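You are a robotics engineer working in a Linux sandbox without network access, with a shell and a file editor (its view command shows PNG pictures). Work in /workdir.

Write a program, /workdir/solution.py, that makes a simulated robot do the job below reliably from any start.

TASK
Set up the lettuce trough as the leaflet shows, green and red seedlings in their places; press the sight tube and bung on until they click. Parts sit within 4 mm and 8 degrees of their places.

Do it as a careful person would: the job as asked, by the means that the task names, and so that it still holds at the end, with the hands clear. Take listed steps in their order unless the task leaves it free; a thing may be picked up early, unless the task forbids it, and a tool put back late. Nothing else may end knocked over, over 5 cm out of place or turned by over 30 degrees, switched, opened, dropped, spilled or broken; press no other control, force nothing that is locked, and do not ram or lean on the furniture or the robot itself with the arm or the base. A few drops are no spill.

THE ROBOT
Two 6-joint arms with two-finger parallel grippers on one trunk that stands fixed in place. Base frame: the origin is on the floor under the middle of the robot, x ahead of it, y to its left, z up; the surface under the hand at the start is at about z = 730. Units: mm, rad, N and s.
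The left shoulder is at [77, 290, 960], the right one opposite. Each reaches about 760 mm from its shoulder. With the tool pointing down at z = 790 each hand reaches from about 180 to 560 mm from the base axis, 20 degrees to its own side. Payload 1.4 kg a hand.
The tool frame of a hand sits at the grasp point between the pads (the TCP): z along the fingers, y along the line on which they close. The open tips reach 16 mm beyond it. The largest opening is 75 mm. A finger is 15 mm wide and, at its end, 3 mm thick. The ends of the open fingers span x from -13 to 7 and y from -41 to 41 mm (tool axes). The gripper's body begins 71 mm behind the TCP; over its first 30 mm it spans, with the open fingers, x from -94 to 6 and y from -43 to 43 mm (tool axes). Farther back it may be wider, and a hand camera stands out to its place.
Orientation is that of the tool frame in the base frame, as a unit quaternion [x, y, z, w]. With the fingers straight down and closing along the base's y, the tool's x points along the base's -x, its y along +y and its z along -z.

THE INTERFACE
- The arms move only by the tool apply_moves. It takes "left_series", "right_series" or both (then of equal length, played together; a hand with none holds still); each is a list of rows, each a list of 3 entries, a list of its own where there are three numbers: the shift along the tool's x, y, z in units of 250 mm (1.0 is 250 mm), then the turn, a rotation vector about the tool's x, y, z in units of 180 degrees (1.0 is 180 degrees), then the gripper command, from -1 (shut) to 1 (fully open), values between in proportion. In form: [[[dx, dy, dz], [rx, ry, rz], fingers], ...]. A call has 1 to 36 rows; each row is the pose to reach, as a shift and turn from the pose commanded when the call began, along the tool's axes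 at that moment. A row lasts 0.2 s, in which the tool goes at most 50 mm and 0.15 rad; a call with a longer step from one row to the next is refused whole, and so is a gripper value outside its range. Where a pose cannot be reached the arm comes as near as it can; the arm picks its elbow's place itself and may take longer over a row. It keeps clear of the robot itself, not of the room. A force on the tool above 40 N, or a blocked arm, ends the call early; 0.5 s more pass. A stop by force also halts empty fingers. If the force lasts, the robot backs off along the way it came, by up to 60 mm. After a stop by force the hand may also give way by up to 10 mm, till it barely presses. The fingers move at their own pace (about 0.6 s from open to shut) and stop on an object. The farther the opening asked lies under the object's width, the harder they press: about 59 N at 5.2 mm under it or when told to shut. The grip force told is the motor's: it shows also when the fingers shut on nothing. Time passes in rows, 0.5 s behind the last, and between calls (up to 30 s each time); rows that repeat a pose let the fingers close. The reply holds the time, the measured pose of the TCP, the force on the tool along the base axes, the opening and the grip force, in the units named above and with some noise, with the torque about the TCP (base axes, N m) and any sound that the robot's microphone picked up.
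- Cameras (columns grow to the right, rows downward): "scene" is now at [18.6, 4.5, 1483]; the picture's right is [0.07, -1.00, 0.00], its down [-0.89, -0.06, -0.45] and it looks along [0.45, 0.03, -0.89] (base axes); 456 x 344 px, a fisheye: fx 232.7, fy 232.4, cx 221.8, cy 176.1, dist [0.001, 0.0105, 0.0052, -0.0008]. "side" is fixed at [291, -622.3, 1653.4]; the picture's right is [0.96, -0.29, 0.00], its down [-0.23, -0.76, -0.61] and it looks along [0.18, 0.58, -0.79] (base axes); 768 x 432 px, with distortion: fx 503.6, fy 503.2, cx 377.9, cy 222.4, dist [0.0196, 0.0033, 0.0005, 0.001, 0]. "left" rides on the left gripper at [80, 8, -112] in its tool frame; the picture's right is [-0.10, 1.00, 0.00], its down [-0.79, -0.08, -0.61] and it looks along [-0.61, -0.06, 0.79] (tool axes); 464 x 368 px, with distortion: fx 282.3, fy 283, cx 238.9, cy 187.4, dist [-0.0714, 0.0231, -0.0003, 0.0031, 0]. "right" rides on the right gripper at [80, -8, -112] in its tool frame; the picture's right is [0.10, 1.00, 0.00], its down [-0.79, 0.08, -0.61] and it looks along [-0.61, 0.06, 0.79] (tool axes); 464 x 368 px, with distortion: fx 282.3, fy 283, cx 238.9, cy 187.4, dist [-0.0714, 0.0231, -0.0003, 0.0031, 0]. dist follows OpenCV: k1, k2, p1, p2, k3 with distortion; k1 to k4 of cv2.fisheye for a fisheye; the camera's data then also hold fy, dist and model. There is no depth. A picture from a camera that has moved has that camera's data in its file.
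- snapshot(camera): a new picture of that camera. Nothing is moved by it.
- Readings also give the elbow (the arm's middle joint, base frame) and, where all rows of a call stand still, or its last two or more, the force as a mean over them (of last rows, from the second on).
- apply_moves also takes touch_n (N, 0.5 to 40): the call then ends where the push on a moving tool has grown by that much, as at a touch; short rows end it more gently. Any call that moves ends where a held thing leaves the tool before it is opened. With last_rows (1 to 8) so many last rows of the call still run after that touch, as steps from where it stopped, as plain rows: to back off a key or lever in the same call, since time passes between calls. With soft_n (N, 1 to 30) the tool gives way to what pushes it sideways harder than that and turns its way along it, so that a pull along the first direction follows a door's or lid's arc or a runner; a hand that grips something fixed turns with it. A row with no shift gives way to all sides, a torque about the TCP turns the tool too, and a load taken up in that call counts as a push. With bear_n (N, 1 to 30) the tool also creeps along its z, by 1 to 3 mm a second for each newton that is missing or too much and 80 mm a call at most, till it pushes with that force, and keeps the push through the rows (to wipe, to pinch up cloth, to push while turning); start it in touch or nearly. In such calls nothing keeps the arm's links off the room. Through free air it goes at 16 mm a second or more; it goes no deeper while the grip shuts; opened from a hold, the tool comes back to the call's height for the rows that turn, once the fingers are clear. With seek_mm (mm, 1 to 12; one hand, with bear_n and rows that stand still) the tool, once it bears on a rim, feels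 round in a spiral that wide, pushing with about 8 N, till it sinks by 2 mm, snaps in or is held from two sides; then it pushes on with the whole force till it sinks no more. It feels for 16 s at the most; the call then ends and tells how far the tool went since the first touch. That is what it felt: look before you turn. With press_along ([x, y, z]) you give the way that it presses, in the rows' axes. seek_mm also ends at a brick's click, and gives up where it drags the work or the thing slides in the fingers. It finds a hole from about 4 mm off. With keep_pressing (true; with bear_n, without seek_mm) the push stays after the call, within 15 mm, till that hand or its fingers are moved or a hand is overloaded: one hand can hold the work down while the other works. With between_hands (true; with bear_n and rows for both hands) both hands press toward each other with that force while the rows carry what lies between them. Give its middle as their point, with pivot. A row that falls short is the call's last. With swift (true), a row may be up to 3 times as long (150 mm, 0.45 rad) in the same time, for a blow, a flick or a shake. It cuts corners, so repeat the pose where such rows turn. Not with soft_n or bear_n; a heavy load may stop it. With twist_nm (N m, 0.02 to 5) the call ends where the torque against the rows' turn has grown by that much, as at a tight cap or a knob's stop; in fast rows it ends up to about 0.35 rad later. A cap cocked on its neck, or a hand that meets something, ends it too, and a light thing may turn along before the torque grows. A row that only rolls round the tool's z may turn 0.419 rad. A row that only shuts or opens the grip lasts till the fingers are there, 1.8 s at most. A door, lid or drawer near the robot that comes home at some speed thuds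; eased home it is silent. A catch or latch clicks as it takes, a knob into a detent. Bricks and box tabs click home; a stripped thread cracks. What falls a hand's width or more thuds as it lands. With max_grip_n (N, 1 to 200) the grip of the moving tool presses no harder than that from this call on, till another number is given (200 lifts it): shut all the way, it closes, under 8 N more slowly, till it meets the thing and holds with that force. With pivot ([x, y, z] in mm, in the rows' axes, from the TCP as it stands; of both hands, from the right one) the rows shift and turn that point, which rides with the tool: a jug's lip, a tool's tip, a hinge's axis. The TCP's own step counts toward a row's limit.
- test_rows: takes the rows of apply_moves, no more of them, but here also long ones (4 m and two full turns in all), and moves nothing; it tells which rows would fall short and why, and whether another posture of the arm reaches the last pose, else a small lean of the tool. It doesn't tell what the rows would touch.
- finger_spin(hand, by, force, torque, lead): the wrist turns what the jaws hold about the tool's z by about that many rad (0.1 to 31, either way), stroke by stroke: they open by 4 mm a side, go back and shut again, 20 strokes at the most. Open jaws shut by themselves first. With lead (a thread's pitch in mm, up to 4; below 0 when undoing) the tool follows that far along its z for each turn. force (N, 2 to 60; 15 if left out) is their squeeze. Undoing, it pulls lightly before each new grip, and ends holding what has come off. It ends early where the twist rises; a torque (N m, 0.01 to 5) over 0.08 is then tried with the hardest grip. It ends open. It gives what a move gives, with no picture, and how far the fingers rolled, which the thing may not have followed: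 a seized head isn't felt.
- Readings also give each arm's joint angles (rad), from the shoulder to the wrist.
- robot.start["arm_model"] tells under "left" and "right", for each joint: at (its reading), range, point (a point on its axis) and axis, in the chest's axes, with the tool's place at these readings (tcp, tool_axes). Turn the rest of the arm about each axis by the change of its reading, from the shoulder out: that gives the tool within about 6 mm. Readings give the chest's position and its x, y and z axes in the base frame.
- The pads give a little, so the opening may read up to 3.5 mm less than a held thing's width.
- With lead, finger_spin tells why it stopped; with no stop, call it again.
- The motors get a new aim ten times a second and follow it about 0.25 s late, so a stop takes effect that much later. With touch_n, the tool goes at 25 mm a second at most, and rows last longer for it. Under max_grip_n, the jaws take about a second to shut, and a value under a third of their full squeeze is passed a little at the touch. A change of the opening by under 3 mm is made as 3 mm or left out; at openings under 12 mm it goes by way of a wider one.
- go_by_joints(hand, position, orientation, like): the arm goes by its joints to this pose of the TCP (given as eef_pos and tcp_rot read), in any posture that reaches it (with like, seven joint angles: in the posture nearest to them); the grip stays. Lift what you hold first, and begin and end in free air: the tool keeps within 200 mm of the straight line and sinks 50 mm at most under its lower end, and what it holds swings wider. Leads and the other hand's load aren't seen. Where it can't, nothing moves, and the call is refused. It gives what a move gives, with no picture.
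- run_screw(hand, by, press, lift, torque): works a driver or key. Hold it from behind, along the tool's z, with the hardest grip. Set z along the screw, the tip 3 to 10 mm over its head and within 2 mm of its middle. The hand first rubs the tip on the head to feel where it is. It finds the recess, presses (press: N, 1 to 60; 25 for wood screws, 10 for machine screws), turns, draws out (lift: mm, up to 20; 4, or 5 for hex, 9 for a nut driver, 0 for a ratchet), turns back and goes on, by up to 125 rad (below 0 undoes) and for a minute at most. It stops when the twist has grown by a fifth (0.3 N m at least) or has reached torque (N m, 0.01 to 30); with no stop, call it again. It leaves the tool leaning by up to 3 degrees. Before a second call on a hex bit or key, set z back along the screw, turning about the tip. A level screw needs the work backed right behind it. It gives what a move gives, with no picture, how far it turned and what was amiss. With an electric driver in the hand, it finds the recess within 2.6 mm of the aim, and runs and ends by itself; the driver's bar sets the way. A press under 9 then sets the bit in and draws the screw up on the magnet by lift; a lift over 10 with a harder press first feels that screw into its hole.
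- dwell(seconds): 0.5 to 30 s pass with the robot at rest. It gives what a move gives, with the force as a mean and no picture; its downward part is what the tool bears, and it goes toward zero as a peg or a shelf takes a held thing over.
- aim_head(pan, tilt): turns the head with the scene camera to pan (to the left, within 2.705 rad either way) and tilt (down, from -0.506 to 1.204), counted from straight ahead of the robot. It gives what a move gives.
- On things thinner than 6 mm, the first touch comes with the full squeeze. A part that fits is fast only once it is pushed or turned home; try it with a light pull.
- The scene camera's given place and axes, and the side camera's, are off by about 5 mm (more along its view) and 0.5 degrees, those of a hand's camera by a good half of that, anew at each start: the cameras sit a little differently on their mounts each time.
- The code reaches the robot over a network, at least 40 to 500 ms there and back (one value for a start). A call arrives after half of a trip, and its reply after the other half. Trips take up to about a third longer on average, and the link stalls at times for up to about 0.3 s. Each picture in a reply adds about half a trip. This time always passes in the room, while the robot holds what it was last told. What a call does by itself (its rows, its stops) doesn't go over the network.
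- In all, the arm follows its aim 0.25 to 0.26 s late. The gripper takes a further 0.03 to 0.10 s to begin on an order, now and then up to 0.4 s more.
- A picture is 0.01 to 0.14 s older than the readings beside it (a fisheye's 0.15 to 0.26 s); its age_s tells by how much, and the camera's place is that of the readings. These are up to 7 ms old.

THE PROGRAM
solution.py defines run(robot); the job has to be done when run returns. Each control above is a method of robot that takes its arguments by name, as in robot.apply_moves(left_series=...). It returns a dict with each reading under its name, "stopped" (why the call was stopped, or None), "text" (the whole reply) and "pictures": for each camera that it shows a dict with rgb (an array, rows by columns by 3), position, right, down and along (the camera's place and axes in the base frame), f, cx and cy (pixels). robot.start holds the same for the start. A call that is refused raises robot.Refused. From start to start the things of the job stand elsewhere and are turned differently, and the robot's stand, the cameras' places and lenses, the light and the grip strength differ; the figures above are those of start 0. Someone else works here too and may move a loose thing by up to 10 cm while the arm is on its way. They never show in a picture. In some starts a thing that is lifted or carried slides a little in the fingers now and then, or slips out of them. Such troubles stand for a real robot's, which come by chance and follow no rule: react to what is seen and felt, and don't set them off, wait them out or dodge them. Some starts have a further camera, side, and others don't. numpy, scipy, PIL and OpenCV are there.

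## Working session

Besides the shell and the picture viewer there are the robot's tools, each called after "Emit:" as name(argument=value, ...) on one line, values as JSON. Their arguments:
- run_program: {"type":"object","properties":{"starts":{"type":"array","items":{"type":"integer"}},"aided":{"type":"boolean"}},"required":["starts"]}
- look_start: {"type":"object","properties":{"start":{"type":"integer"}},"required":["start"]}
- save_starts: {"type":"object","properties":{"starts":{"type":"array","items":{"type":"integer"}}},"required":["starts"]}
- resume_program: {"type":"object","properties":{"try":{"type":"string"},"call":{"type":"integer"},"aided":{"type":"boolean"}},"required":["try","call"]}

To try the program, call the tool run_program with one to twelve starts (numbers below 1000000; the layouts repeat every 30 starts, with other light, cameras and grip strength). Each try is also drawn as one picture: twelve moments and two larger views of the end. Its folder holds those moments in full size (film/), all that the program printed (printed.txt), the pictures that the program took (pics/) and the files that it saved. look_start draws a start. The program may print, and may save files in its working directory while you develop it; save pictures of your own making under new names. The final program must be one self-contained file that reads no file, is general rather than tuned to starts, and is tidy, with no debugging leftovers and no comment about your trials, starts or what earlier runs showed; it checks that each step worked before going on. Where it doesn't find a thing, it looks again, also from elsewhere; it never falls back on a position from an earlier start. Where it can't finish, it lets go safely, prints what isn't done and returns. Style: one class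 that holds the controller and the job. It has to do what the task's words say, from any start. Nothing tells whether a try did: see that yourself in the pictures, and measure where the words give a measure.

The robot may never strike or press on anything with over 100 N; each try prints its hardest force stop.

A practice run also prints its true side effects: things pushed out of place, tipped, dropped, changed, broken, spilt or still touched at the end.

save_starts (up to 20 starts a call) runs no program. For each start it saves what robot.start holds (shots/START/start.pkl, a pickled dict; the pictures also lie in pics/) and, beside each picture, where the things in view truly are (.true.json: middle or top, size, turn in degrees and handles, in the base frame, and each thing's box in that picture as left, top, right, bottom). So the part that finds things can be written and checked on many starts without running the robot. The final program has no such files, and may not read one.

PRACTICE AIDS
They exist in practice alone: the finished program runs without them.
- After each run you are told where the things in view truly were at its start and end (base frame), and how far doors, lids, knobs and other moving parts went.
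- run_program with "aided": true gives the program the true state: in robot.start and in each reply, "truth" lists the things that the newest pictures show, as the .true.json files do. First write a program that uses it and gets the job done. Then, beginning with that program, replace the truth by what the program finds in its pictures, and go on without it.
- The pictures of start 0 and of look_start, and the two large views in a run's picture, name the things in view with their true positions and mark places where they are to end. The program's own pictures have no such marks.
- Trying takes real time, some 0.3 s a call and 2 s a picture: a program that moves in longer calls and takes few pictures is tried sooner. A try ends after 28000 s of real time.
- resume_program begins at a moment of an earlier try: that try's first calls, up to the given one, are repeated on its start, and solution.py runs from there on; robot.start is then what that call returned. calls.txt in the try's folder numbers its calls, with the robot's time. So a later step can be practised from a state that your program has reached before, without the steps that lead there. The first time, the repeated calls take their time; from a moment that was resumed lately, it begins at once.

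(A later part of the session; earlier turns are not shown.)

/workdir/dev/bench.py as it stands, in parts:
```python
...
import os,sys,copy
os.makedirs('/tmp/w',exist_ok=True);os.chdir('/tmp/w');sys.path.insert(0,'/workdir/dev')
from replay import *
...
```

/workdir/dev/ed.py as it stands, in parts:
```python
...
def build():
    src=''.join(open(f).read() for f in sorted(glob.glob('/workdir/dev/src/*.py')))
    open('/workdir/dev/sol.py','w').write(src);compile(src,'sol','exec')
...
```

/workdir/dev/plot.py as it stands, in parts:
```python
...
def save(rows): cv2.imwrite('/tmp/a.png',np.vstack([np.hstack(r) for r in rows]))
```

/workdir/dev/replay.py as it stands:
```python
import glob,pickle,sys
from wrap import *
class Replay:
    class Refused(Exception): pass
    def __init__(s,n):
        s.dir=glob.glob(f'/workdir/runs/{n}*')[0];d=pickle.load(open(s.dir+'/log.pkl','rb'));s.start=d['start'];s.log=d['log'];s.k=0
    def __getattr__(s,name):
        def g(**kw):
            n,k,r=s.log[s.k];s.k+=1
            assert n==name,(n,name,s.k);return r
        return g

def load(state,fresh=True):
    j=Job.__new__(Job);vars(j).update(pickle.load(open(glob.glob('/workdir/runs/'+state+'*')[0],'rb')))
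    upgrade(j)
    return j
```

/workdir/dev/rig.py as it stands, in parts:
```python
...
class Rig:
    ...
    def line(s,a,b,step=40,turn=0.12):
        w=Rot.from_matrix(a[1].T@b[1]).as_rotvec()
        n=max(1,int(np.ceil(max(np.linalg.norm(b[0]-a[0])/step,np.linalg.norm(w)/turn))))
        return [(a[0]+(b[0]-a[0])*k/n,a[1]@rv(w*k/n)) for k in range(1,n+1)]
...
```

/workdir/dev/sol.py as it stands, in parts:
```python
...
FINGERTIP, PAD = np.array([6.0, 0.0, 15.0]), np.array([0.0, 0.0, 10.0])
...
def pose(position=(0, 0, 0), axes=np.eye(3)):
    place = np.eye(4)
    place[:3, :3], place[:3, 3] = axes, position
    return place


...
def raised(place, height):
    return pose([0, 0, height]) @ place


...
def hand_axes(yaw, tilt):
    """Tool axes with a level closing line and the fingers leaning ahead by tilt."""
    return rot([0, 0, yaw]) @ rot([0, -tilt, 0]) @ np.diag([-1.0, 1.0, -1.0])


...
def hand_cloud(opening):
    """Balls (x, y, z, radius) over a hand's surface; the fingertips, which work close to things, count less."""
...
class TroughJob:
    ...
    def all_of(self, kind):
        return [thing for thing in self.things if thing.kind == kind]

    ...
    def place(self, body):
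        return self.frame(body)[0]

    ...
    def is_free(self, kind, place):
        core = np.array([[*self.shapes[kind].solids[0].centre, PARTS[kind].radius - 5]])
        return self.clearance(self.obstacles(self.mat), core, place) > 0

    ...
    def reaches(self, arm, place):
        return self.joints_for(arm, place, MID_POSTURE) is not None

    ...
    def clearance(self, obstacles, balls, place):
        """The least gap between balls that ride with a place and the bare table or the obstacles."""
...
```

Emit:
run_program(starts=[1002,1013,1024,1035,1046,1057,1068,1079,1090,1101])

```text
start 1002: the program ran to its end; ended at 591 s after 300 calls; force stops 0; side effects: none; picture: runs/054_start1002/film.png
truly, at the start (base frame, mm): lettuce trough middle [484.0, 43.0, 773.0], turned -90.0 degrees; level float middle [642.0, -191.0, 783.0], turned -90.0 degrees; trough lid middle [658.0, 44.0, 755.0], turned -90.0 degrees; net cup middle [459.0, 278.0, 761.0], turned -90.0 degrees; green lettuce seedling middle [463.0, -267.0, 777.0], turned -90.0 degrees; net cup middle [459.0, 353.0, 761.0], turned -90.0 degrees; red lettuce seedling middle [462.0, -192.0, 777.0], turned -40.0 degrees; net cup middle [458.0, 428.0, 761.0], turned -90.0 degrees; green lettuce seedling middle [543.0, -267.0, 777.0], turned 10.0 degrees; net cup middle [539.0, 278.0, 761.0], turned -90.0 degrees; red lettuce seedling middle [463.0, -342.0, 777.0], turned 60.0 degrees; net cup middle [539.0, 353.0, 761.0], turned -90.0 degrees; green lettuce seedling middle [543.0, -342.0, 777.0], turned 110.0 degrees; net cup middle [538.0, 428.0, 761.0], turned -90.0 degrees; red lettuce seedling middle [542.0, -192.0, 777.0], turned 160.0 degrees; sight tube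 middle [643.0, -266.0, 762.0], turned -90.0 degrees
truly, at the end (base frame, mm): lettuce trough middle [483.0, 43.0, 773.0], turned -90.0 degrees; level float middle [514.0, -74.0, 787.0], turned -75.0 degrees; trough lid middle [483.0, 43.0, 816.0], turned -90.0 degrees; net cup middle [527.0, -5.0, 798.0], turned -142.0 degrees; green lettuce seedling middle [527.0, 73.0, 818.0], turned -56.0 degrees; net cup middle [526.0, 74.0, 798.0], turned -149.0 degrees; red lettuce seedling middle [525.0, 151.0, 818.0], turned -12.0 degrees; net cup middle [440.0, -5.0, 798.0], turned -146.0 degrees; green lettuce seedling middle [438.0, 151.0, 818.0], turned 56.0 degrees; net cup middle [525.0, 151.0, 798.0], turned -139.0 degrees; red lettuce seedling middle [439.0, 74.0, 818.0], turned 110.0 degrees; net cup middle [439.0, 73.0, 798.0], turned -138.0 degrees; green lettuce seedling middle [441.0, -4.0, 818.0], turned 152.0 degrees; net cup middle [437.0, 151.0, 798.0], turned -126.0 degrees; red lettuce seedling middle [528.0, -6.0, 818.0], turned 179.0 degrees; sight tube middle [513.0, -75.0, 834.0], turned -67.0 degrees
the trough is set up

start 1013: the program ran to its end; ended at 648 s after 296 calls; force stops 0; side effects: none; picture: runs/054_start1013/film.png
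truly, at the start (base frame, mm): lettuce trough middle [488.0, 30.0, 773.0], turned -90.0 degrees; level float middle [645.0, -205.0, 783.0], turned -90.0 degrees; trough lid middle [662.0, 30.0, 755.0], turned -90.0 degrees; net cup middle [465.0, 265.0, 761.0], turned -90.0 degrees; green lettuce seedling middle [465.0, -280.0, 777.0], turned -90.0 degrees; net cup middle [465.0, 340.0, 761.0], turned -90.0 degrees; red lettuce seedling middle [465.0, -205.0, 777.0], turned -40.0 degrees; net cup middle [465.0, 415.0, 761.0], turned -90.0 degrees; green lettuce seedling middle [545.0, -280.0, 777.0], turned 10.0 degrees; net cup middle [545.0, 265.0, 761.0], turned -90.0 degrees; red lettuce seedling middle [465.0, -355.0, 777.0], turned 60.0 degrees; net cup middle [545.0, 340.0, 761.0], turned -90.0 degrees; green lettuce seedling middle [545.0, -355.0, 777.0], turned 110.0 degrees; net cup middle [545.0, 415.0, 761.0], turned -90.0 degrees; red lettuce seedling middle [545.0, -205.0, 777.0], turned 160.0 degrees; sight tube middle [645.0, -280.0, 762.0], turned -90.0 degrees
truly, at the end (base frame, mm): lettuce trough middle [485.0, 30.0, 773.0], turned -90.0 degrees; level float middle [516.0, -87.0, 787.0], turned -74.0 degrees; trough lid middle [485.0, 31.0, 816.0], turned -89.0 degrees; net cup middle [529.0, -17.0, 798.0], turned -141.0 degrees; green lettuce seedling middle [530.0, 61.0, 818.0], turned -55.0 degrees; net cup middle [528.0, 62.0, 798.0], turned -146.0 degrees; red lettuce seedling middle [528.0, 138.0, 818.0], turned -10.0 degrees; net cup middle [441.0, -16.0, 798.0], turned -147.0 degrees; green lettuce seedling middle [440.0, 139.0, 818.0], turned 57.0 degrees; net cup middle [527.0, 138.0, 798.0], turned -117.0 degrees; red lettuce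 seedling middle [442.0, 62.0, 818.0], turned 113.0 degrees; net cup middle [441.0, 62.0, 798.0], turned -140.0 degrees; green lettuce seedling middle [442.0, -17.0, 818.0], turned 152.0 degrees; net cup middle [440.0, 140.0, 798.0], turned -126.0 degrees; red lettuce seedling middle [530.0, -16.0, 818.0], turned 180.0 degrees; sight tube middle [516.0, -87.0, 834.0], turned -67.0 degrees
the trough is set up

start 1024: the program ran to its end; ended at 568 s after 303 calls; force stops 0; side effects: none; picture: runs/054_start1024/film.png
truly, at the start (base frame, mm): lettuce trough middle [474.0, 34.0, 773.0], turned -91.0 degrees; level float middle [629.0, -203.0, 783.0], turned -91.0 degrees; trough lid middle [648.0, 32.0, 755.0], turned -91.0 degrees; net cup middle [454.0, 269.0, 761.0], turned -91.0 degrees; green lettuce seedling middle [448.0, -276.0, 777.0], turned -91.0 degrees; net cup middle [455.0, 344.0, 761.0], turned -91.0 degrees; red lettuce seedling middle [449.0, -201.0, 777.0], turned -41.0 degrees; net cup middle [456.0, 419.0, 761.0], turned -91.0 degrees; green lettuce seedling middle [528.0, -277.0, 777.0], turned 9.0 degrees; net cup middle [534.0, 268.0, 761.0], turned -91.0 degrees; red lettuce seedling middle [447.0, -351.0, 777.0], turned 59.0 degrees; net cup middle [535.0, 343.0, 761.0], turned -91.0 degrees; green lettuce seedling middle [527.0, -352.0, 777.0], turned 109.0 degrees; net cup middle [536.0, 418.0, 761.0], turned -91.0 degrees; red lettuce seedling middle [529.0, -202.0, 777.0], turned 159.0 degrees; sight tube middle [628.0, -278.0, 762.0], turned -91.0 degrees
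truly, at the end (base frame, mm): lettuce trough middle [474.0, 34.0, 773.0], turned -91.0 degrees; level float middle [504.0, -84.0, 787.0], turned -74.0 degrees; trough lid middle [474.0, 33.0, 816.0], turned -91.0 degrees; net cup middle [518.0, -15.0, 798.0], turned -144.0 degrees; green lettuce seedling middle [519.0, 63.0, 818.0], turned -57.0 degrees; net cup middle [519.0, 62.0, 798.0], turned -148.0 degrees; red lettuce seedling middle [521.0, 140.0, 818.0], turned -12.0 degrees; net cup middle [430.0, -13.0, 798.0], turned -147.0 degrees; green lettuce seedling middle [433.0, 143.0, 818.0], turned 55.0 degrees; net cup middle [521.0, 141.0, 798.0], turned -142.0 degrees; red lettuce seedling middle [432.0, 64.0, 818.0], turned 110.0 degrees; net cup middle [431.0, 65.0, 798.0], turned -165.0 degrees; green lettuce seedling middle [430.0, -14.0, 818.0], turned 152.0 degrees; net cup middle [432.0, 143.0, 798.0], turned -127.0 degrees; red lettuce seedling middle [518.0, -15.0, 818.0], turned 179.0 degrees; sight tube middle [502.0, -85.0, 834.0], turned -68.0 degrees
solution.py:906: RuntimeWarning: invalid value encountered in scalar power
  if score ** 0.5 > 0.4 and self.is_free(kind, place)]
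the trough is set up

start 1035: the program ran to its end; ended at 707 s after 358 calls; force stops 0; side effects: none; picture: runs/054_start1035/film.png
truly, at the start (base frame, mm): lettuce trough middle [482.0, 33.0, 773.0], turned -91.0 degrees; level float middle [637.0, -204.0, 783.0], turned -91.0 degrees; trough lid middle [656.0, 31.0, 755.0], turned -91.0 degrees; net cup middle [462.0, 268.0, 761.0], turned -91.0 degrees; green lettuce seedling middle [456.0, -277.0, 777.0], turned -91.0 degrees; net cup middle [463.0, 343.0, 761.0], turned -91.0 degrees; red lettuce seedling middle [457.0, -202.0, 777.0], turned -41.0 degrees; net cup middle [464.0, 418.0, 761.0], turned -91.0 degrees; green lettuce seedling middle [536.0, -278.0, 777.0], turned 9.0 degrees; net cup middle [542.0, 267.0, 761.0], turned -91.0 degrees; red lettuce seedling middle [455.0, -352.0, 777.0], turned 59.0 degrees; net cup middle [543.0, 342.0, 761.0], turned -91.0 degrees; green lettuce seedling middle [535.0, -353.0, 777.0], turned 109.0 degrees; net cup middle [544.0, 417.0, 761.0], turned -91.0 degrees; red lettuce seedling middle [537.0, -203.0, 777.0], turned 159.0 degrees; sight tube middle [636.0, -279.0, 762.0], turned -91.0 degrees
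truly, at the end (base frame, mm): lettuce trough middle [478.0, 34.0, 773.0], turned -90.0 degrees; level float middle [508.0, -84.0, 787.0], turned -75.0 degrees; trough lid middle [478.0, 34.0, 816.0], turned -90.0 degrees; net cup middle [521.0, -14.0, 798.0], turned -141.0 degrees; green lettuce seedling middle [522.0, 64.0, 818.0], turned -57.0 degrees; net cup middle [522.0, 64.0, 798.0], turned -148.0 degrees; red lettuce seedling middle [521.0, 141.0, 818.0], turned -8.0 degrees; net cup middle [433.0, -12.0, 798.0], turned -147.0 degrees; green lettuce seedling middle [435.0, 144.0, 818.0], turned 56.0 degrees; net cup middle [521.0, 143.0, 798.0], turned -142.0 degrees; red lettuce seedling middle [521.0, -14.0, 818.0], turned 97.0 degrees; net cup middle [433.0, 66.0, 798.0], turned -139.0 degrees; green lettuce seedling middle [433.0, -12.0, 818.0], turned 152.0 degrees; net cup middle [435.0, 144.0, 798.0], turned -127.0 degrees; red lettuce seedling middle [434.0, 65.0, 818.0], turned -169.0 degrees; sight tube middle [507.0, -84.0, 834.0], turned -71.0 degrees
the trough is set up

start 1046: the program ran to its end; ended at 896 s after 365 calls; force stops 0; side effects: none; picture: runs/054_start1046/film.png
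truly, at the start (base frame, mm): lettuce trough middle [475.0, 35.0, 773.0], turned -89.0 degrees; level float middle [634.0, -199.0, 783.0], turned -89.0 degrees; trough lid middle [649.0, 37.0, 755.0], turned -89.0 degrees; net cup middle [449.0, 269.0, 761.0], turned -89.0 degrees; green lettuce seedling middle [455.0, -276.0, 777.0], turned -89.0 degrees; net cup middle [448.0, 344.0, 761.0], turned -89.0 degrees; red lettuce seedling middle [454.0, -201.0, 777.0], turned -39.0 degrees; net cup middle [447.0, 419.0, 761.0], turned -89.0 degrees; green lettuce seedling middle [535.0, -275.0, 777.0], turned 11.0 degrees; net cup middle [529.0, 270.0, 761.0], turned -89.0 degrees; red lettuce seedling middle [456.0, -351.0, 777.0], turned 61.0 degrees; net cup middle [528.0, 345.0, 761.0], turned -89.0 degrees; green lettuce seedling middle [536.0, -350.0, 777.0], turned 111.0 degrees; net cup middle [527.0, 420.0, 761.0], turned -89.0 degrees; red lettuce seedling middle [534.0, -200.0, 777.0], turned 161.0 degrees; sight tube middle [635.0, -274.0, 762.0], turned -89.0 degrees
truly, at the end (base frame, mm): lettuce trough middle [473.0, 35.0, 773.0], turned -89.0 degrees; level float middle [504.0, -84.0, 787.0], turned -75.0 degrees; trough lid middle [472.0, 36.0, 816.0], turned -89.0 degrees; net cup middle [516.0, -12.0, 798.0], turned -142.0 degrees; green lettuce seedling middle [516.0, 66.0, 818.0], turned -59.0 degrees; net cup middle [515.0, 67.0, 798.0], turned -134.0 degrees; red lettuce seedling middle [515.0, 143.0, 818.0], turned -9.0 degrees; net cup middle [427.0, 144.0, 798.0], turned -149.0 degrees; green lettuce seedling middle [427.0, 143.0, 818.0], turned 58.0 degrees; net cup middle [514.0, 145.0, 798.0], turned -68.0 degrees; red lettuce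 seedling middle [429.0, 65.0, 818.0], turned 112.0 degrees; net cup middle [428.0, -12.0, 798.0], turned -159.0 degrees; green lettuce seedling middle [428.0, -14.0, 818.0], turned 149.0 degrees; net cup middle [428.0, 66.0, 798.0], turned -134.0 degrees; red lettuce seedling middle [517.0, -12.0, 818.0], turned -180.0 degrees; sight tube middle [504.0, -82.0, 834.0], turned -66.0 degrees
the trough is set up

start 1057: the program ran to its end; ended at 611 s after 296 calls; force stops 0; side effects: none; picture: runs/054_start1057/film.png
truly, at the start (base frame, mm): lettuce trough middle [488.0, 30.0, 773.0], turned -90.0 degrees; level float middle [645.0, -205.0, 783.0], turned -90.0 degrees; trough lid middle [662.0, 30.0, 755.0], turned -90.0 degrees; net cup middle [465.0, 265.0, 761.0], turned -90.0 degrees; green lettuce seedling middle [465.0, -280.0, 777.0], turned -90.0 degrees; net cup middle [465.0, 340.0, 761.0], turned -90.0 degrees; red lettuce seedling middle [465.0, -205.0, 777.0], turned -40.0 degrees; net cup middle [465.0, 415.0, 761.0], turned -90.0 degrees; green lettuce seedling middle [545.0, -280.0, 777.0], turned 10.0 degrees; net cup middle [545.0, 265.0, 761.0], turned -90.0 degrees; red lettuce seedling middle [465.0, -355.0, 777.0], turned 60.0 degrees; net cup middle [545.0, 340.0, 761.0], turned -90.0 degrees; green lettuce seedling middle [545.0, -355.0, 777.0], turned 110.0 degrees; net cup middle [545.0, 415.0, 761.0], turned -90.0 degrees; red lettuce seedling middle [545.0, -205.0, 777.0], turned 160.0 degrees; sight tube middle [645.0, -280.0, 762.0], turned -90.0 degrees
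truly, at the end (base frame, mm): lettuce trough middle [487.0, 30.0, 773.0], turned -90.0 degrees; level float middle [518.0, -87.0, 787.0], turned -74.0 degrees; trough lid middle [487.0, 31.0, 816.0], turned -90.0 degrees; net cup middle [532.0, -17.0, 798.0], turned -143.0 degrees; green lettuce seedling middle [531.0, 61.0, 818.0], turned -56.0 degrees; net cup middle [530.0, 62.0, 798.0], turned -143.0 degrees; red lettuce seedling middle [532.0, 138.0, 818.0], turned -10.0 degrees; net cup middle [444.0, -17.0, 798.0], turned -145.0 degrees; green lettuce seedling middle [444.0, 140.0, 818.0], turned 56.0 degrees; net cup middle [530.0, 138.0, 798.0], turned -117.0 degrees; red lettuce seedling middle [444.0, 61.0, 818.0], turned 111.0 degrees; net cup middle [442.0, 61.0, 798.0], turned -139.0 degrees; green lettuce seedling middle [443.0, -16.0, 818.0], turned 153.0 degrees; net cup middle [442.0, 140.0, 798.0], turned -126.0 degrees; red lettuce seedling middle [530.0, -17.0, 818.0], turned 179.0 degrees; sight tube middle [517.0, -87.0, 834.0], turned -67.0 degrees
the trough is set up

start 1068: the program ran to its end; ended at 670 s after 288 calls; force stops 0; side effects: none; picture: runs/054_start1068/film.png
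truly, at the start (base frame, mm): lettuce trough middle [488.0, 30.0, 773.0], turned -90.0 degrees; level float middle [645.0, -205.0, 783.0], turned -90.0 degrees; trough lid middle [662.0, 30.0, 755.0], turned -90.0 degrees; net cup middle [465.0, 265.0, 761.0], turned -90.0 degrees; green lettuce seedling middle [465.0, -280.0, 777.0], turned -90.0 degrees; net cup middle [465.0, 340.0, 761.0], turned -90.0 degrees; red lettuce seedling middle [465.0, -205.0, 777.0], turned -40.0 degrees; net cup middle [465.0, 415.0, 761.0], turned -90.0 degrees; green lettuce seedling middle [545.0, -280.0, 777.0], turned 10.0 degrees; net cup middle [545.0, 265.0, 761.0], turned -90.0 degrees; red lettuce seedling middle [465.0, -355.0, 777.0], turned 60.0 degrees; net cup middle [545.0, 340.0, 761.0], turned -90.0 degrees; green lettuce seedling middle [545.0, -355.0, 777.0], turned 110.0 degrees; net cup middle [545.0, 415.0, 761.0], turned -90.0 degrees; red lettuce seedling middle [545.0, -205.0, 777.0], turned 160.0 degrees; sight tube middle [645.0, -280.0, 762.0], turned -90.0 degrees
truly, at the end (base frame, mm): lettuce trough middle [484.0, 31.0, 773.0], turned -90.0 degrees; level float middle [514.0, -88.0, 787.0], turned -75.0 degrees; trough lid middle [483.0, 32.0, 816.0], turned -90.0 degrees; net cup middle [527.0, -15.0, 798.0], turned -141.0 degrees; green lettuce seedling middle [528.0, 62.0, 818.0], turned -56.0 degrees; net cup middle [526.0, 62.0, 798.0], turned -130.0 degrees; red lettuce seedling middle [528.0, 139.0, 818.0], turned -11.0 degrees; net cup middle [439.0, -17.0, 798.0], turned -146.0 degrees; green lettuce seedling middle [440.0, 140.0, 818.0], turned 56.0 degrees; net cup middle [527.0, 140.0, 798.0], turned -140.0 degrees; red lettuce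 seedling middle [528.0, -14.0, 818.0], turned 99.0 degrees; net cup middle [438.0, 62.0, 798.0], turned -139.0 degrees; green lettuce seedling middle [440.0, -16.0, 818.0], turned 152.0 degrees; net cup middle [439.0, 140.0, 798.0], turned -126.0 degrees; red lettuce seedling middle [440.0, 62.0, 818.0], turned -169.0 degrees; sight tube middle [514.0, -86.0, 834.0], turned -67.0 degrees
the trough is set up

start 1079: the program ran to its end; ended at 613 s after 306 calls; force stops 0; side effects: none; picture: runs/054_start1079/film.png
truly, at the start (base frame, mm): lettuce trough middle [478.0, 41.0, 773.0], turned -91.0 degrees; level float middle [629.0, -198.0, 783.0], turned -91.0 degrees; trough lid middle [652.0, 36.0, 755.0], turned -91.0 degrees; net cup middle [461.0, 276.0, 761.0], turned -91.0 degrees; green lettuce seedling middle [447.0, -269.0, 777.0], turned -91.0 degrees; net cup middle [463.0, 351.0, 761.0], turned -91.0 degrees; red lettuce seedling middle [449.0, -194.0, 777.0], turned -41.0 degrees; net cup middle [465.0, 426.0, 761.0], turned -91.0 degrees; green lettuce seedling middle [527.0, -271.0, 777.0], turned 9.0 degrees; net cup middle [541.0, 274.0, 761.0], turned -91.0 degrees; red lettuce seedling middle [445.0, -344.0, 777.0], turned 59.0 degrees; net cup middle [543.0, 349.0, 761.0], turned -91.0 degrees; green lettuce seedling middle [525.0, -346.0, 777.0], turned 109.0 degrees; net cup middle [544.0, 424.0, 761.0], turned -91.0 degrees; red lettuce seedling middle [529.0, -196.0, 777.0], turned 159.0 degrees; sight tube middle [627.0, -273.0, 762.0], turned -91.0 degrees
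truly, at the end (base frame, mm): lettuce trough middle [471.0, 41.0, 773.0], turned -91.0 degrees; level float middle [500.0, -76.0, 787.0], turned -75.0 degrees; trough lid middle [470.0, 40.0, 816.0], turned -91.0 degrees; net cup middle [514.0, -8.0, 798.0], turned -134.0 degrees; green lettuce seedling middle [515.0, 72.0, 818.0], turned -58.0 degrees; net cup middle [514.0, 70.0, 798.0], turned -149.0 degrees; red lettuce seedling middle [515.0, 148.0, 818.0], turned -12.0 degrees; net cup middle [425.0, -6.0, 798.0], turned -146.0 degrees; green lettuce seedling middle [426.0, 149.0, 818.0], turned 55.0 degrees; net cup middle [516.0, 149.0, 798.0], turned -141.0 degrees; red lettuce seedling middle [514.0, -7.0, 818.0], turned 97.0 degrees; net cup middle [426.0, 71.0, 798.0], turned -153.0 degrees; green lettuce seedling middle [426.0, -7.0, 818.0], turned 152.0 degrees; net cup middle [427.0, 149.0, 798.0], turned -129.0 degrees; red lettuce seedling middle [427.0, 73.0, 818.0], turned -169.0 degrees; sight tube middle [499.0, -78.0, 834.0], turned -69.0 degrees
the trough is set up

start 1090: the program ran to its end; ended at 659 s after 296 calls; force stops 0; side effects: none; picture: runs/054_start1090/film.png
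truly, at the start (base frame, mm): lettuce trough middle [473.0, 32.0, 773.0], turned -90.0 degrees; level float middle [631.0, -203.0, 783.0], turned -90.0 degrees; trough lid middle [647.0, 32.0, 755.0], turned -90.0 degrees; net cup middle [450.0, 267.0, 761.0], turned -90.0 degrees; green lettuce seedling middle [451.0, -278.0, 777.0], turned -90.0 degrees; net cup middle [450.0, 342.0, 761.0], turned -90.0 degrees; red lettuce seedling middle [451.0, -203.0, 777.0], turned -40.0 degrees; net cup middle [450.0, 417.0, 761.0], turned -90.0 degrees; green lettuce seedling middle [531.0, -278.0, 777.0], turned 10.0 degrees; net cup middle [530.0, 267.0, 761.0], turned -90.0 degrees; red lettuce seedling middle [451.0, -353.0, 777.0], turned 60.0 degrees; net cup middle [530.0, 342.0, 761.0], turned -90.0 degrees; green lettuce seedling middle [531.0, -353.0, 777.0], turned 110.0 degrees; net cup middle [530.0, 417.0, 761.0], turned -90.0 degrees; red lettuce seedling middle [531.0, -203.0, 777.0], turned 160.0 degrees; sight tube middle [631.0, -278.0, 762.0], turned -90.0 degrees
truly, at the end (base frame, mm): lettuce trough middle [473.0, 32.0, 773.0], turned -90.0 degrees; level float middle [504.0, -85.0, 787.0], turned -75.0 degrees; trough lid middle [472.0, 33.0, 816.0], turned -90.0 degrees; net cup middle [518.0, -15.0, 798.0], turned -60.0 degrees; green lettuce seedling middle [515.0, 63.0, 818.0], turned -56.0 degrees; net cup middle [515.0, 63.0, 798.0], turned -133.0 degrees; red lettuce seedling middle [518.0, 141.0, 818.0], turned -11.0 degrees; net cup middle [428.0, -14.0, 798.0], turned -143.0 degrees; green lettuce seedling middle [430.0, 143.0, 818.0], turned 56.0 degrees; net cup middle [516.0, 141.0, 798.0], turned -117.0 degrees; red lettuce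 seedling middle [428.0, 63.0, 818.0], turned 110.0 degrees; net cup middle [427.0, 63.0, 798.0], turned -140.0 degrees; green lettuce seedling middle [429.0, -15.0, 818.0], turned 152.0 degrees; net cup middle [428.0, 141.0, 798.0], turned -126.0 degrees; red lettuce seedling middle [519.0, -15.0, 818.0], turned -179.0 degrees; sight tube middle [502.0, -85.0, 834.0], turned -67.0 degrees
the trough is set up

start 1101: the program ran to its end; ended at 552 s after 301 calls; force stops 0; side effects: none; picture: runs/054_start1101/film.png
truly, at the start (base frame, mm): lettuce trough middle [474.0, 43.0, 773.0], turned -91.0 degrees; level float middle [627.0, -194.0, 783.0], turned -91.0 degrees; trough lid middle [648.0, 40.0, 755.0], turned -91.0 degrees; net cup middle [456.0, 279.0, 761.0], turned -91.0 degrees; green lettuce seedling middle [446.0, -266.0, 777.0], turned -91.0 degrees; net cup middle [457.0, 354.0, 761.0], turned -91.0 degrees; red lettuce seedling middle [447.0, -191.0, 777.0], turned -41.0 degrees; net cup middle [459.0, 429.0, 761.0], turned -91.0 degrees; green lettuce seedling middle [526.0, -268.0, 777.0], turned 9.0 degrees; net cup middle [536.0, 277.0, 761.0], turned -91.0 degrees; red lettuce seedling middle [444.0, -341.0, 777.0], turned 59.0 degrees; net cup middle [537.0, 352.0, 761.0], turned -91.0 degrees; green lettuce seedling middle [524.0, -343.0, 777.0], turned 109.0 degrees; net cup middle [539.0, 427.0, 761.0], turned -91.0 degrees; red lettuce seedling middle [527.0, -193.0, 777.0], turned 159.0 degrees; sight tube middle [626.0, -269.0, 762.0], turned -91.0 degrees
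truly, at the end (base frame, mm): lettuce trough middle [473.0, 44.0, 773.0], turned -91.0 degrees; level float middle [500.0, -75.0, 787.0], turned -76.0 degrees; trough lid middle [472.0, 44.0, 816.0], turned -91.0 degrees; net cup middle [515.0, -4.0, 798.0], turned -145.0 degrees; green lettuce seedling middle [516.0, 74.0, 818.0], turned -58.0 degrees; net cup middle [517.0, 75.0, 798.0], turned -148.0 degrees; red lettuce seedling middle [518.0, 150.0, 818.0], turned -13.0 degrees; net cup middle [428.0, -2.0, 798.0], turned -147.0 degrees; green lettuce seedling middle [432.0, 154.0, 818.0], turned 54.0 degrees; net cup middle [518.0, 152.0, 798.0], turned -141.0 degrees; red lettuce seedling middle [515.0, -3.0, 818.0], turned 97.0 degrees; net cup middle [429.0, 76.0, 798.0], turned -151.0 degrees; green lettuce seedling middle [428.0, -2.0, 818.0], turned 151.0 degrees; net cup middle [430.0, 154.0, 798.0], turned -127.0 degrees; red lettuce seedling middle [430.0, 76.0, 818.0], turned -170.0 degrees; sight tube middle [500.0, -74.0, 834.0], turned -68.0 degrees
the trough is set up
```

```bash
cd /workdir; ls runs/054_start1079 runs/054_start1079/film; cat runs/054_start1079/printed.txt | head -5; python3 -c "
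from PIL import Image
print(Image.open('runs/054_start1079/film.png').size)"
```

```text
runs/054_start1079:
calls.txt
film
film.png
pics
printed.txt
solution.py

runs/054_start1079/film:
00_0s.png
01_30s.png
02_59s.png
03_83s.png
04_112s.png
05_149s.png
06_194s.png
07_256s.png
08_327s.png
09_407s.png
10_507s.png
11_613s.png
the trough is set up
(1280, 1000)
```

View /workdir/runs/054_start1079/film.png

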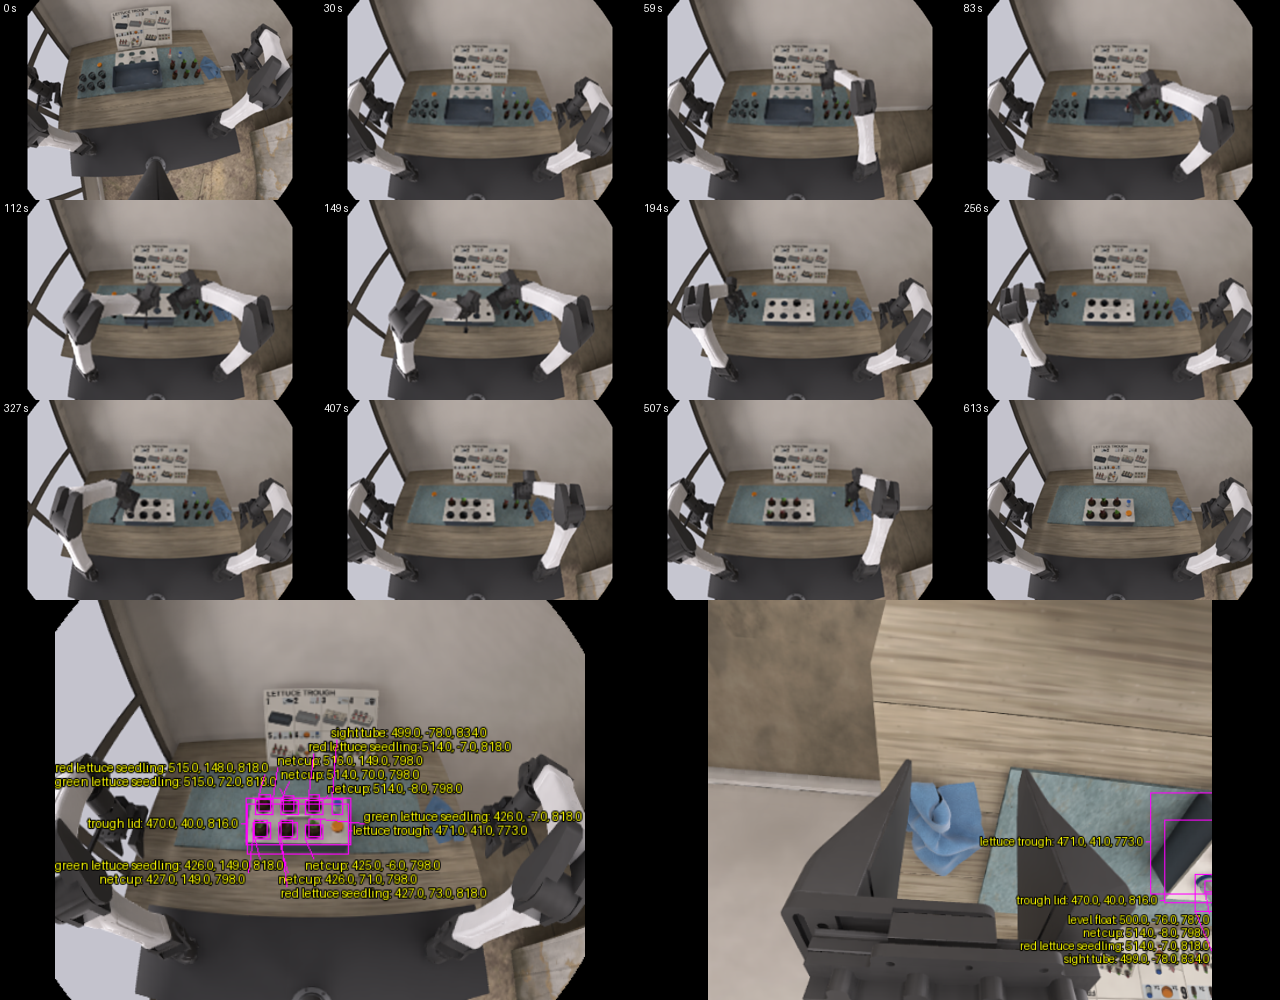

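```bash
cd /workdir; cat > dev/chk.py <<'E'
import numpy as np,sys
H=np.array([(x,y) for x in (44,-44) for y in (108,30,-48)])
def check(line):
    v=list(map(float,line.split()));st,yaw=v[0],np.radians(v[1]+90);P=np.array(v[2:]).reshape(-1,2)
    R=np.array([[np.cos(yaw),np.sin(yaw)],[-np.sin(yaw),np.cos(yaw)]]);d=lambda p,o,S:max(np.linalg.norm(np.array(S)-R@(q-o),axis=1).min() for q in p)
    print(int(st),'lid %.1f float %.1f tube %.1f cups %.1f green %.1f red %.1f'%(np.linalg.norm(P[1]-P[0]),d(P[2:3],P[0],[(30,-118)]),d(P[3:4],P[1],[(30,-118)]),d(P[4:10],P[1],H),d(P[10:13],P[1],H[1::2]),d(P[13:16],P[1],H[::2])))
for l in sys.stdin: check(l)
E
python3 dev/chk.py <<'E'
1002 -90 483 43 483 43 514 -74 513 -75 527 -5 526 74 440 -5 525 151 439 73 437 151 527 73 438 151 441 -4 525 151 439 74 528 -6
1013 -89.5 485 30 485 31 516 -87 516 -87 529 -17 528 62 441 -16 527 138 441 62 440 140 530 61 440 139 442 -17 528 138 442 62 530 -16
1024 -91 474 34 474 33 504 -84 502 -85 518 -15 519 62 430 -13 521 141 431 65 432 143 519 63 433 143 430 -14 521 140 432 64 518 -15
1035 -90 478 34 478 34 508 -84 507 -84 521 -14 522 64 433 -12 521 143 433 66 435 144 522 64 435 144 433 -12 521 141 521 -14 434 65
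1046 -89 473 35 472 36 504 -84 504 -82 516 -12 515 67 427 144 514 145 428 -12 428 66 516 66 427 143 428 -14 515 143 429 65 517 -12
1057 -90 487 30 487 31 518 -87 517 -87 532 -17 530 62 444 -17 530 138 442 61 442 140 531 61 444 140 443 -16 532 138 444 61 530 -17
1068 -90 484 31 483 32 514 -88 514 -86 527 -15 526 62 439 -17 527 140 438 62 439 140 528 62 440 140 440 -16 528 139 528 -14 440 62
1079 -91 471 41 470 40 500 -76 499 -78 514 -8 514 70 425 -6 516 149 426 71 427 149 515 72 426 149 426 -7 515 148 514 -7 427 73
1090 -90 473 32 472 33 504 -85 502 -85 518 -15 515 63 428 -14 516 141 427 63 428 141 515 63 430 143 429 -15 518 141 428 63 519 -15
1101 -91 473 44 472 44 500 -75 500 -74 515 -4 517 75 428 -2 518 152 429 76 430 154 516 74 432 154 428 -2 518 150 515 -3 430 76
E
tail -4 runs/054_start1079/calls.txt | cut -c1-200; grep -il "snap" runs/054*/calls.txt | wc -l
cat > dev/ends.py <<'E'
import glob,sys
from PIL import Image,ImageDraw
ds=sorted(glob.glob('/workdir/runs/'+sys.argv[1]+'*'));im=Image.new('RGB',(4*348,276*((len(ds)+3)//4)))
for k,d in enumerate(ds):
    p=Image.open(sorted(glob.glob(d+'/pics/*_right.png'),key=lambda f:int(f.split('/')[-1].split('_')[0]))[-1]).rotate(180).resize((348,276));ImageDraw.Draw(p).text((4,4),d.split('start')[1],fill='yellow');im.paste(p,(348*(k%4),276*(k//4)))
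im.save('/tmp/a.png')
E
python3 dev/ends.py 054
```

```text
1002 lid 0.0 float 1.4 tube 0.0 cups 2.0 green 2.2 red 2.0
1013 lid 1.0 float 0.7 tube 0.3 cups 1.7 green 1.3 red 1.9
1024 lid 1.0 float 2.1 tube 0.5 cups 1.5 green 1.7 red 1.5
1035 lid 0.0 float 0.0 tube 1.0 cups 2.2 green 2.2 red 1.4
1046 lid 1.4 float 1.9 tube 0.5 cups 1.2 green 1.5 red 2.0
1057 lid 1.0 float 1.4 tube 0.0 cups 1.4 green 1.4 red 1.4
1068 lid 1.4 float 1.0 tube 1.0 cups 1.0 green 1.0 red 2.2
1079 lid 1.4 float 1.8 tube 1.2 cups 1.8 green 2.8 red 2.3
1090 lid 1.4 float 1.4 tube 0.0 cups 2.0 green 2.8 red 3.0
1101 lid 1.0 float 1.1 tube 0.5 cups 1.8 green 2.5 red 1.9
303 604.2 s apply_moves
304 606.3 s apply_moves
305 606.4 s snapshot
306 612.6 s apply_moves
10
```

View /tmp/a.png

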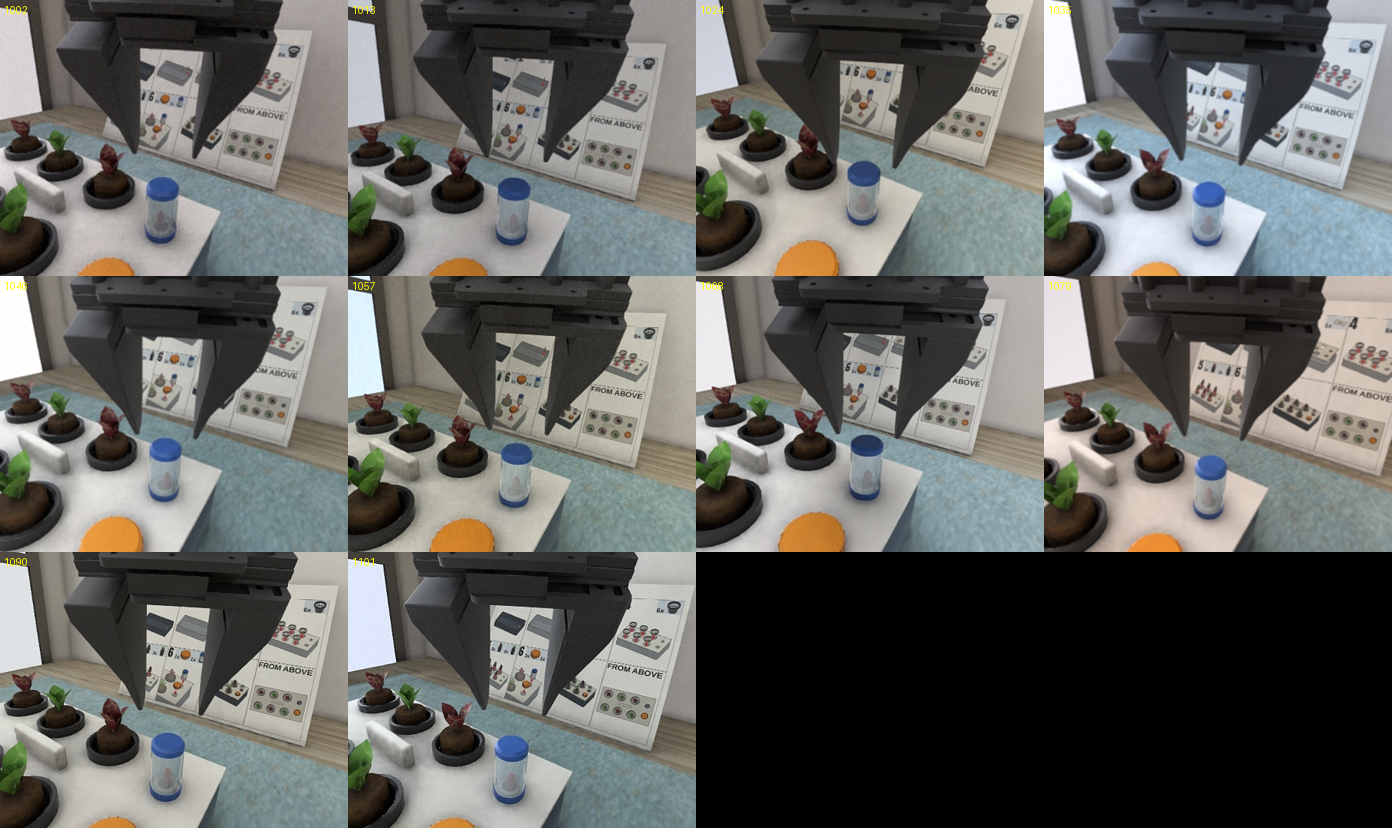

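```bash
cd /workdir/dev; export OMP_NUM_THREADS=1 OPENBLAS_NUM_THREADS=1; cat > /tmp/e.py <<'E'
import sys;sys.path.insert(0,'/workdir/dev');from ed import *
sub('''                if score ** 0.5 > 0.4 and self.is_free(kind, place)]''','''                if score > 0.4 ** 2 and self.is_free(kind, place)]''')
build()
E
python3 /tmp/e.py; cat > /tmp/t.py <<'E'
import sys;sys.path.insert(0,'/workdir/dev')
from replay import *
j=load('053_start38/s00');arm=j.right;z=j.place(j.table)[2,3];print(j.place(j.all_of('tube')[0])[:3,3])
for y in (-200,-300):
  for x in range(560,780,30):
    out=[]
    for yaw in range(-90,91,15):
        ok=[t for t in range(0,71,5) if all(j.reaches(arm,raised(pose(np.array([x,y,z+13])-hand_axes(np.radians(yaw),np.radians(t))@PAD,hand_axes(np.radians(yaw),np.radians(t))),u)) for u in (0,40))]
        out.append('%2d'%ok[0] if ok else ' .')
    print(x,y,' '.join(out))
for t in range(40,75,5):
    A=hand_axes(0,np.radians(t));print(t,'%.1f'%j.clearance([],hand_cloud(50),pose(np.array([0,0,z+13-9])-A@PAD,A)),end='; ')
E
python3 /tmp/t.py; cat t_right.py | head -30
```

```text
[ 648.6 -275.4  733.5]
560 -200  0  0  0  5  5  5  5  5  5  5  5  0  0
590 -200  .  . 15 15 15 15 15 15 15 15 15 15 15
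620 -200  .  . 40 25 25 20 20 20 20 20 25 30  .
650 -200  .  .  . 40 30 30 25 25 25 30 35 55  .
680 -200  .  .  . 50 40 35 35 35 35 40 50  .  .
710 -200  .  .  . 65 50 45 40 40 40 50 60  .  .
740 -200  .  .  .  . 60 50 50 50 50 60  .  .  .
770 -200  .  .  .  .  . 60 55 55 60  .  .  .  .
560 -300  0  0  0  0  5  5  5  5  5  0  0  0  0
590 -300  5 10 10 10 10 10 10 10 10 10 10 10  0
620 -300  . 50 25 20 20 20 20 20 20 20 25 50  .
650 -300  .  . 40 30 25 25 25 25 25 30 40  .  .
680 -300  .  . 55 40 35 30 30 30 35 40 55  .  .
710 -300  .  .  . 50 45 40 40 40 45 50  .  .  .
740 -300  .  .  . 65 50 50 45 45 50 65  .  .  .
770 -300  .  .  .  . 65 55 55 55 65  .  .  .  .
40 10.7; 45 10.5; 50 10.4; 55 0.1; 60 -13.5; 65 -27.0; 70 -40.4; from replay import *
class R: n=0
for state,kind,spots in (('041_start4/s13','seedling',[(480,-280),(560,-280),(620,-220),(600,-350)]),('041_start4/s00','float',[(600,-200),(690,-200)]),('041_start4/s07','cup',[(500,300),(600,400),(680,430)]),('041_start4/s15','tube',[(600,-275),(690,-280)])):
    j=load(state);j.robot=R
    th=[t for t in j.all_of(kind) if not t.seated][0]
    for x,y in spots:
        for yaw in range(0,360,60):
            P=resting(th.form,np.array([x,y,j.place(j.table)[2,3]]),np.radians(yaw),PARTS[kind].lying)
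            j.assume(th,j.table,P,[0]*6);j.plan_righting(j.left if y>0 else j.right,th)
```

```bash
cd /workdir/dev; cat > slips.py <<'E'
import pickle,glob,os,numpy as np,sys
n=0
for d in sorted(glob.glob('/workdir/runs/'+sys.argv[1])):
    if not os.path.exists(d+'/log.pkl') or not os.path.exists(d+'/trace.txt') or 'INJECT' in open(d+'/trace.txt').read(): continue
    L=pickle.load(open(d+'/log.pkl','rb'))['log'];g={}
    for k,(name,kw,r) in enumerate(L,1):
        if name!='apply_moves': continue
        s='left' if 'left_series' in kw else 'right';p=np.array(r[s+'_eef_pos'])
        if 'max_grip_n' in kw:
            if r[s+'_grasp_force']>1: g[s]=(p,r[s+'_gripper_width'],r['time']);n+=1
            else: g.pop(s,None)
        elif s in g and r['stopped'] and 'held' in r['stopped']:
            q=g.pop(s);print(os.path.basename(d),'#%d'%k,'w %.0f'%q[1],'moved',(p-q[0]).round(),'after %.1f s'%(r['time']-q[2]))
print('grips',n)
E
python3 slips.py '0[2345]*'
```

```text
025_start4 #73 w 47 moved [-0. -0. 32.] after 2.0 s
039_start12 #396 w 30 moved [-0.  3. 69.] after 2.1 s
040_start13 #214 w 31 moved [ -3.   1. 104.] after 4.4 s
040_start5 #229 w 30 moved [-21. 291.  99.] after 7.0 s
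040_start6 #208 w 30 moved [-52. 215. 119.] after 7.4 s
041_start11 #187 w 31 moved [  6.  18. 129.] after 5.0 s
041_start12 #115 w 47 moved [  4. -14. 132.] after 5.3 s
041_start15 #129 w 47 moved [ -1. -33. 132.] after 5.2 s
041_start15 #201 w 30 moved [  7.   1. 134.] after 4.3 s
045_start11 #68 w 30 moved [-120.   42.   25.] after 9.2 s
052_start34 #269 w 30 moved [  1.  17. 132.] after 5.9 s
052_start35 #188 w 30 moved [ 27.  38. 136.] after 6.6 s
052_start35 #206 w 30 moved [ -9. 234. 156.] after 8.4 s
052_start36 #249 w 30 moved [ 26. 315. 136.] after 8.6 s
052_start36 #267 w 31 moved [ 1. -0. 70.] after 4.9 s
052_start38 #52 w 70 moved [ 8. -4. 46.] after 2.5 s
052_start39 #251 w 30 moved [ -5. 107. 128.] after 6.4 s
052_start45 #289 w 30 moved [  2.  -2. 121.] after 5.6 s
053_start45 #168 w 48 moved [ -1. -23. 105.] after 6.7 s
grips 3289
```

```bash
cd /workdir; cmp solution.py dev/bak/solution_v2.py && echo same_as_v2; wc -l solution.py dev/src/*; ls; ls dev
```

```text
same_as_v2
  1557 solution.py
    72 dev/src/00_head.py
   315 dev/src/10_geom.py
   136 dev/src/20_filter.py
   230 dev/src/30_vision.py
   183 dev/src/35_look.py
   200 dev/src/40_move.py
   418 dev/src/50_job.py
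  3111 total
dev
pics
runs
shots
solution.py
start0
__pycache__
armfit.py
ba.py
ba1.pkl
bak
bench.py
build.py
cam.py
chk.py
col.py
e1.py
ed.py
ends.py
ev.sh
fing.py
fing2.py
kin.py
mont.py
ov.py
pl.sh
plot.py
replay.py
rig.py
rs.sh
slips.py
sol.py
src
stiff.py
stub.py
stub_inj.py
t_feas.py
t_fing.py
t_gp0.py
t_hand.py
t_head.py
t_head2.py
t_lag.py
t_lag2.py
t_lag3.py
t_lag4.py
t_lag5.py
t_lag6.py
t_lag7.py
t_lid.py
t_plan.py
t_plug.py
t_res.py
t_right.py
t_survey.py
t_sw.py
t_sw2.py
t_tub.py
t_x.py
tr.py
vis0.py
wrap.py
x_drop.py
x_grip.py
```

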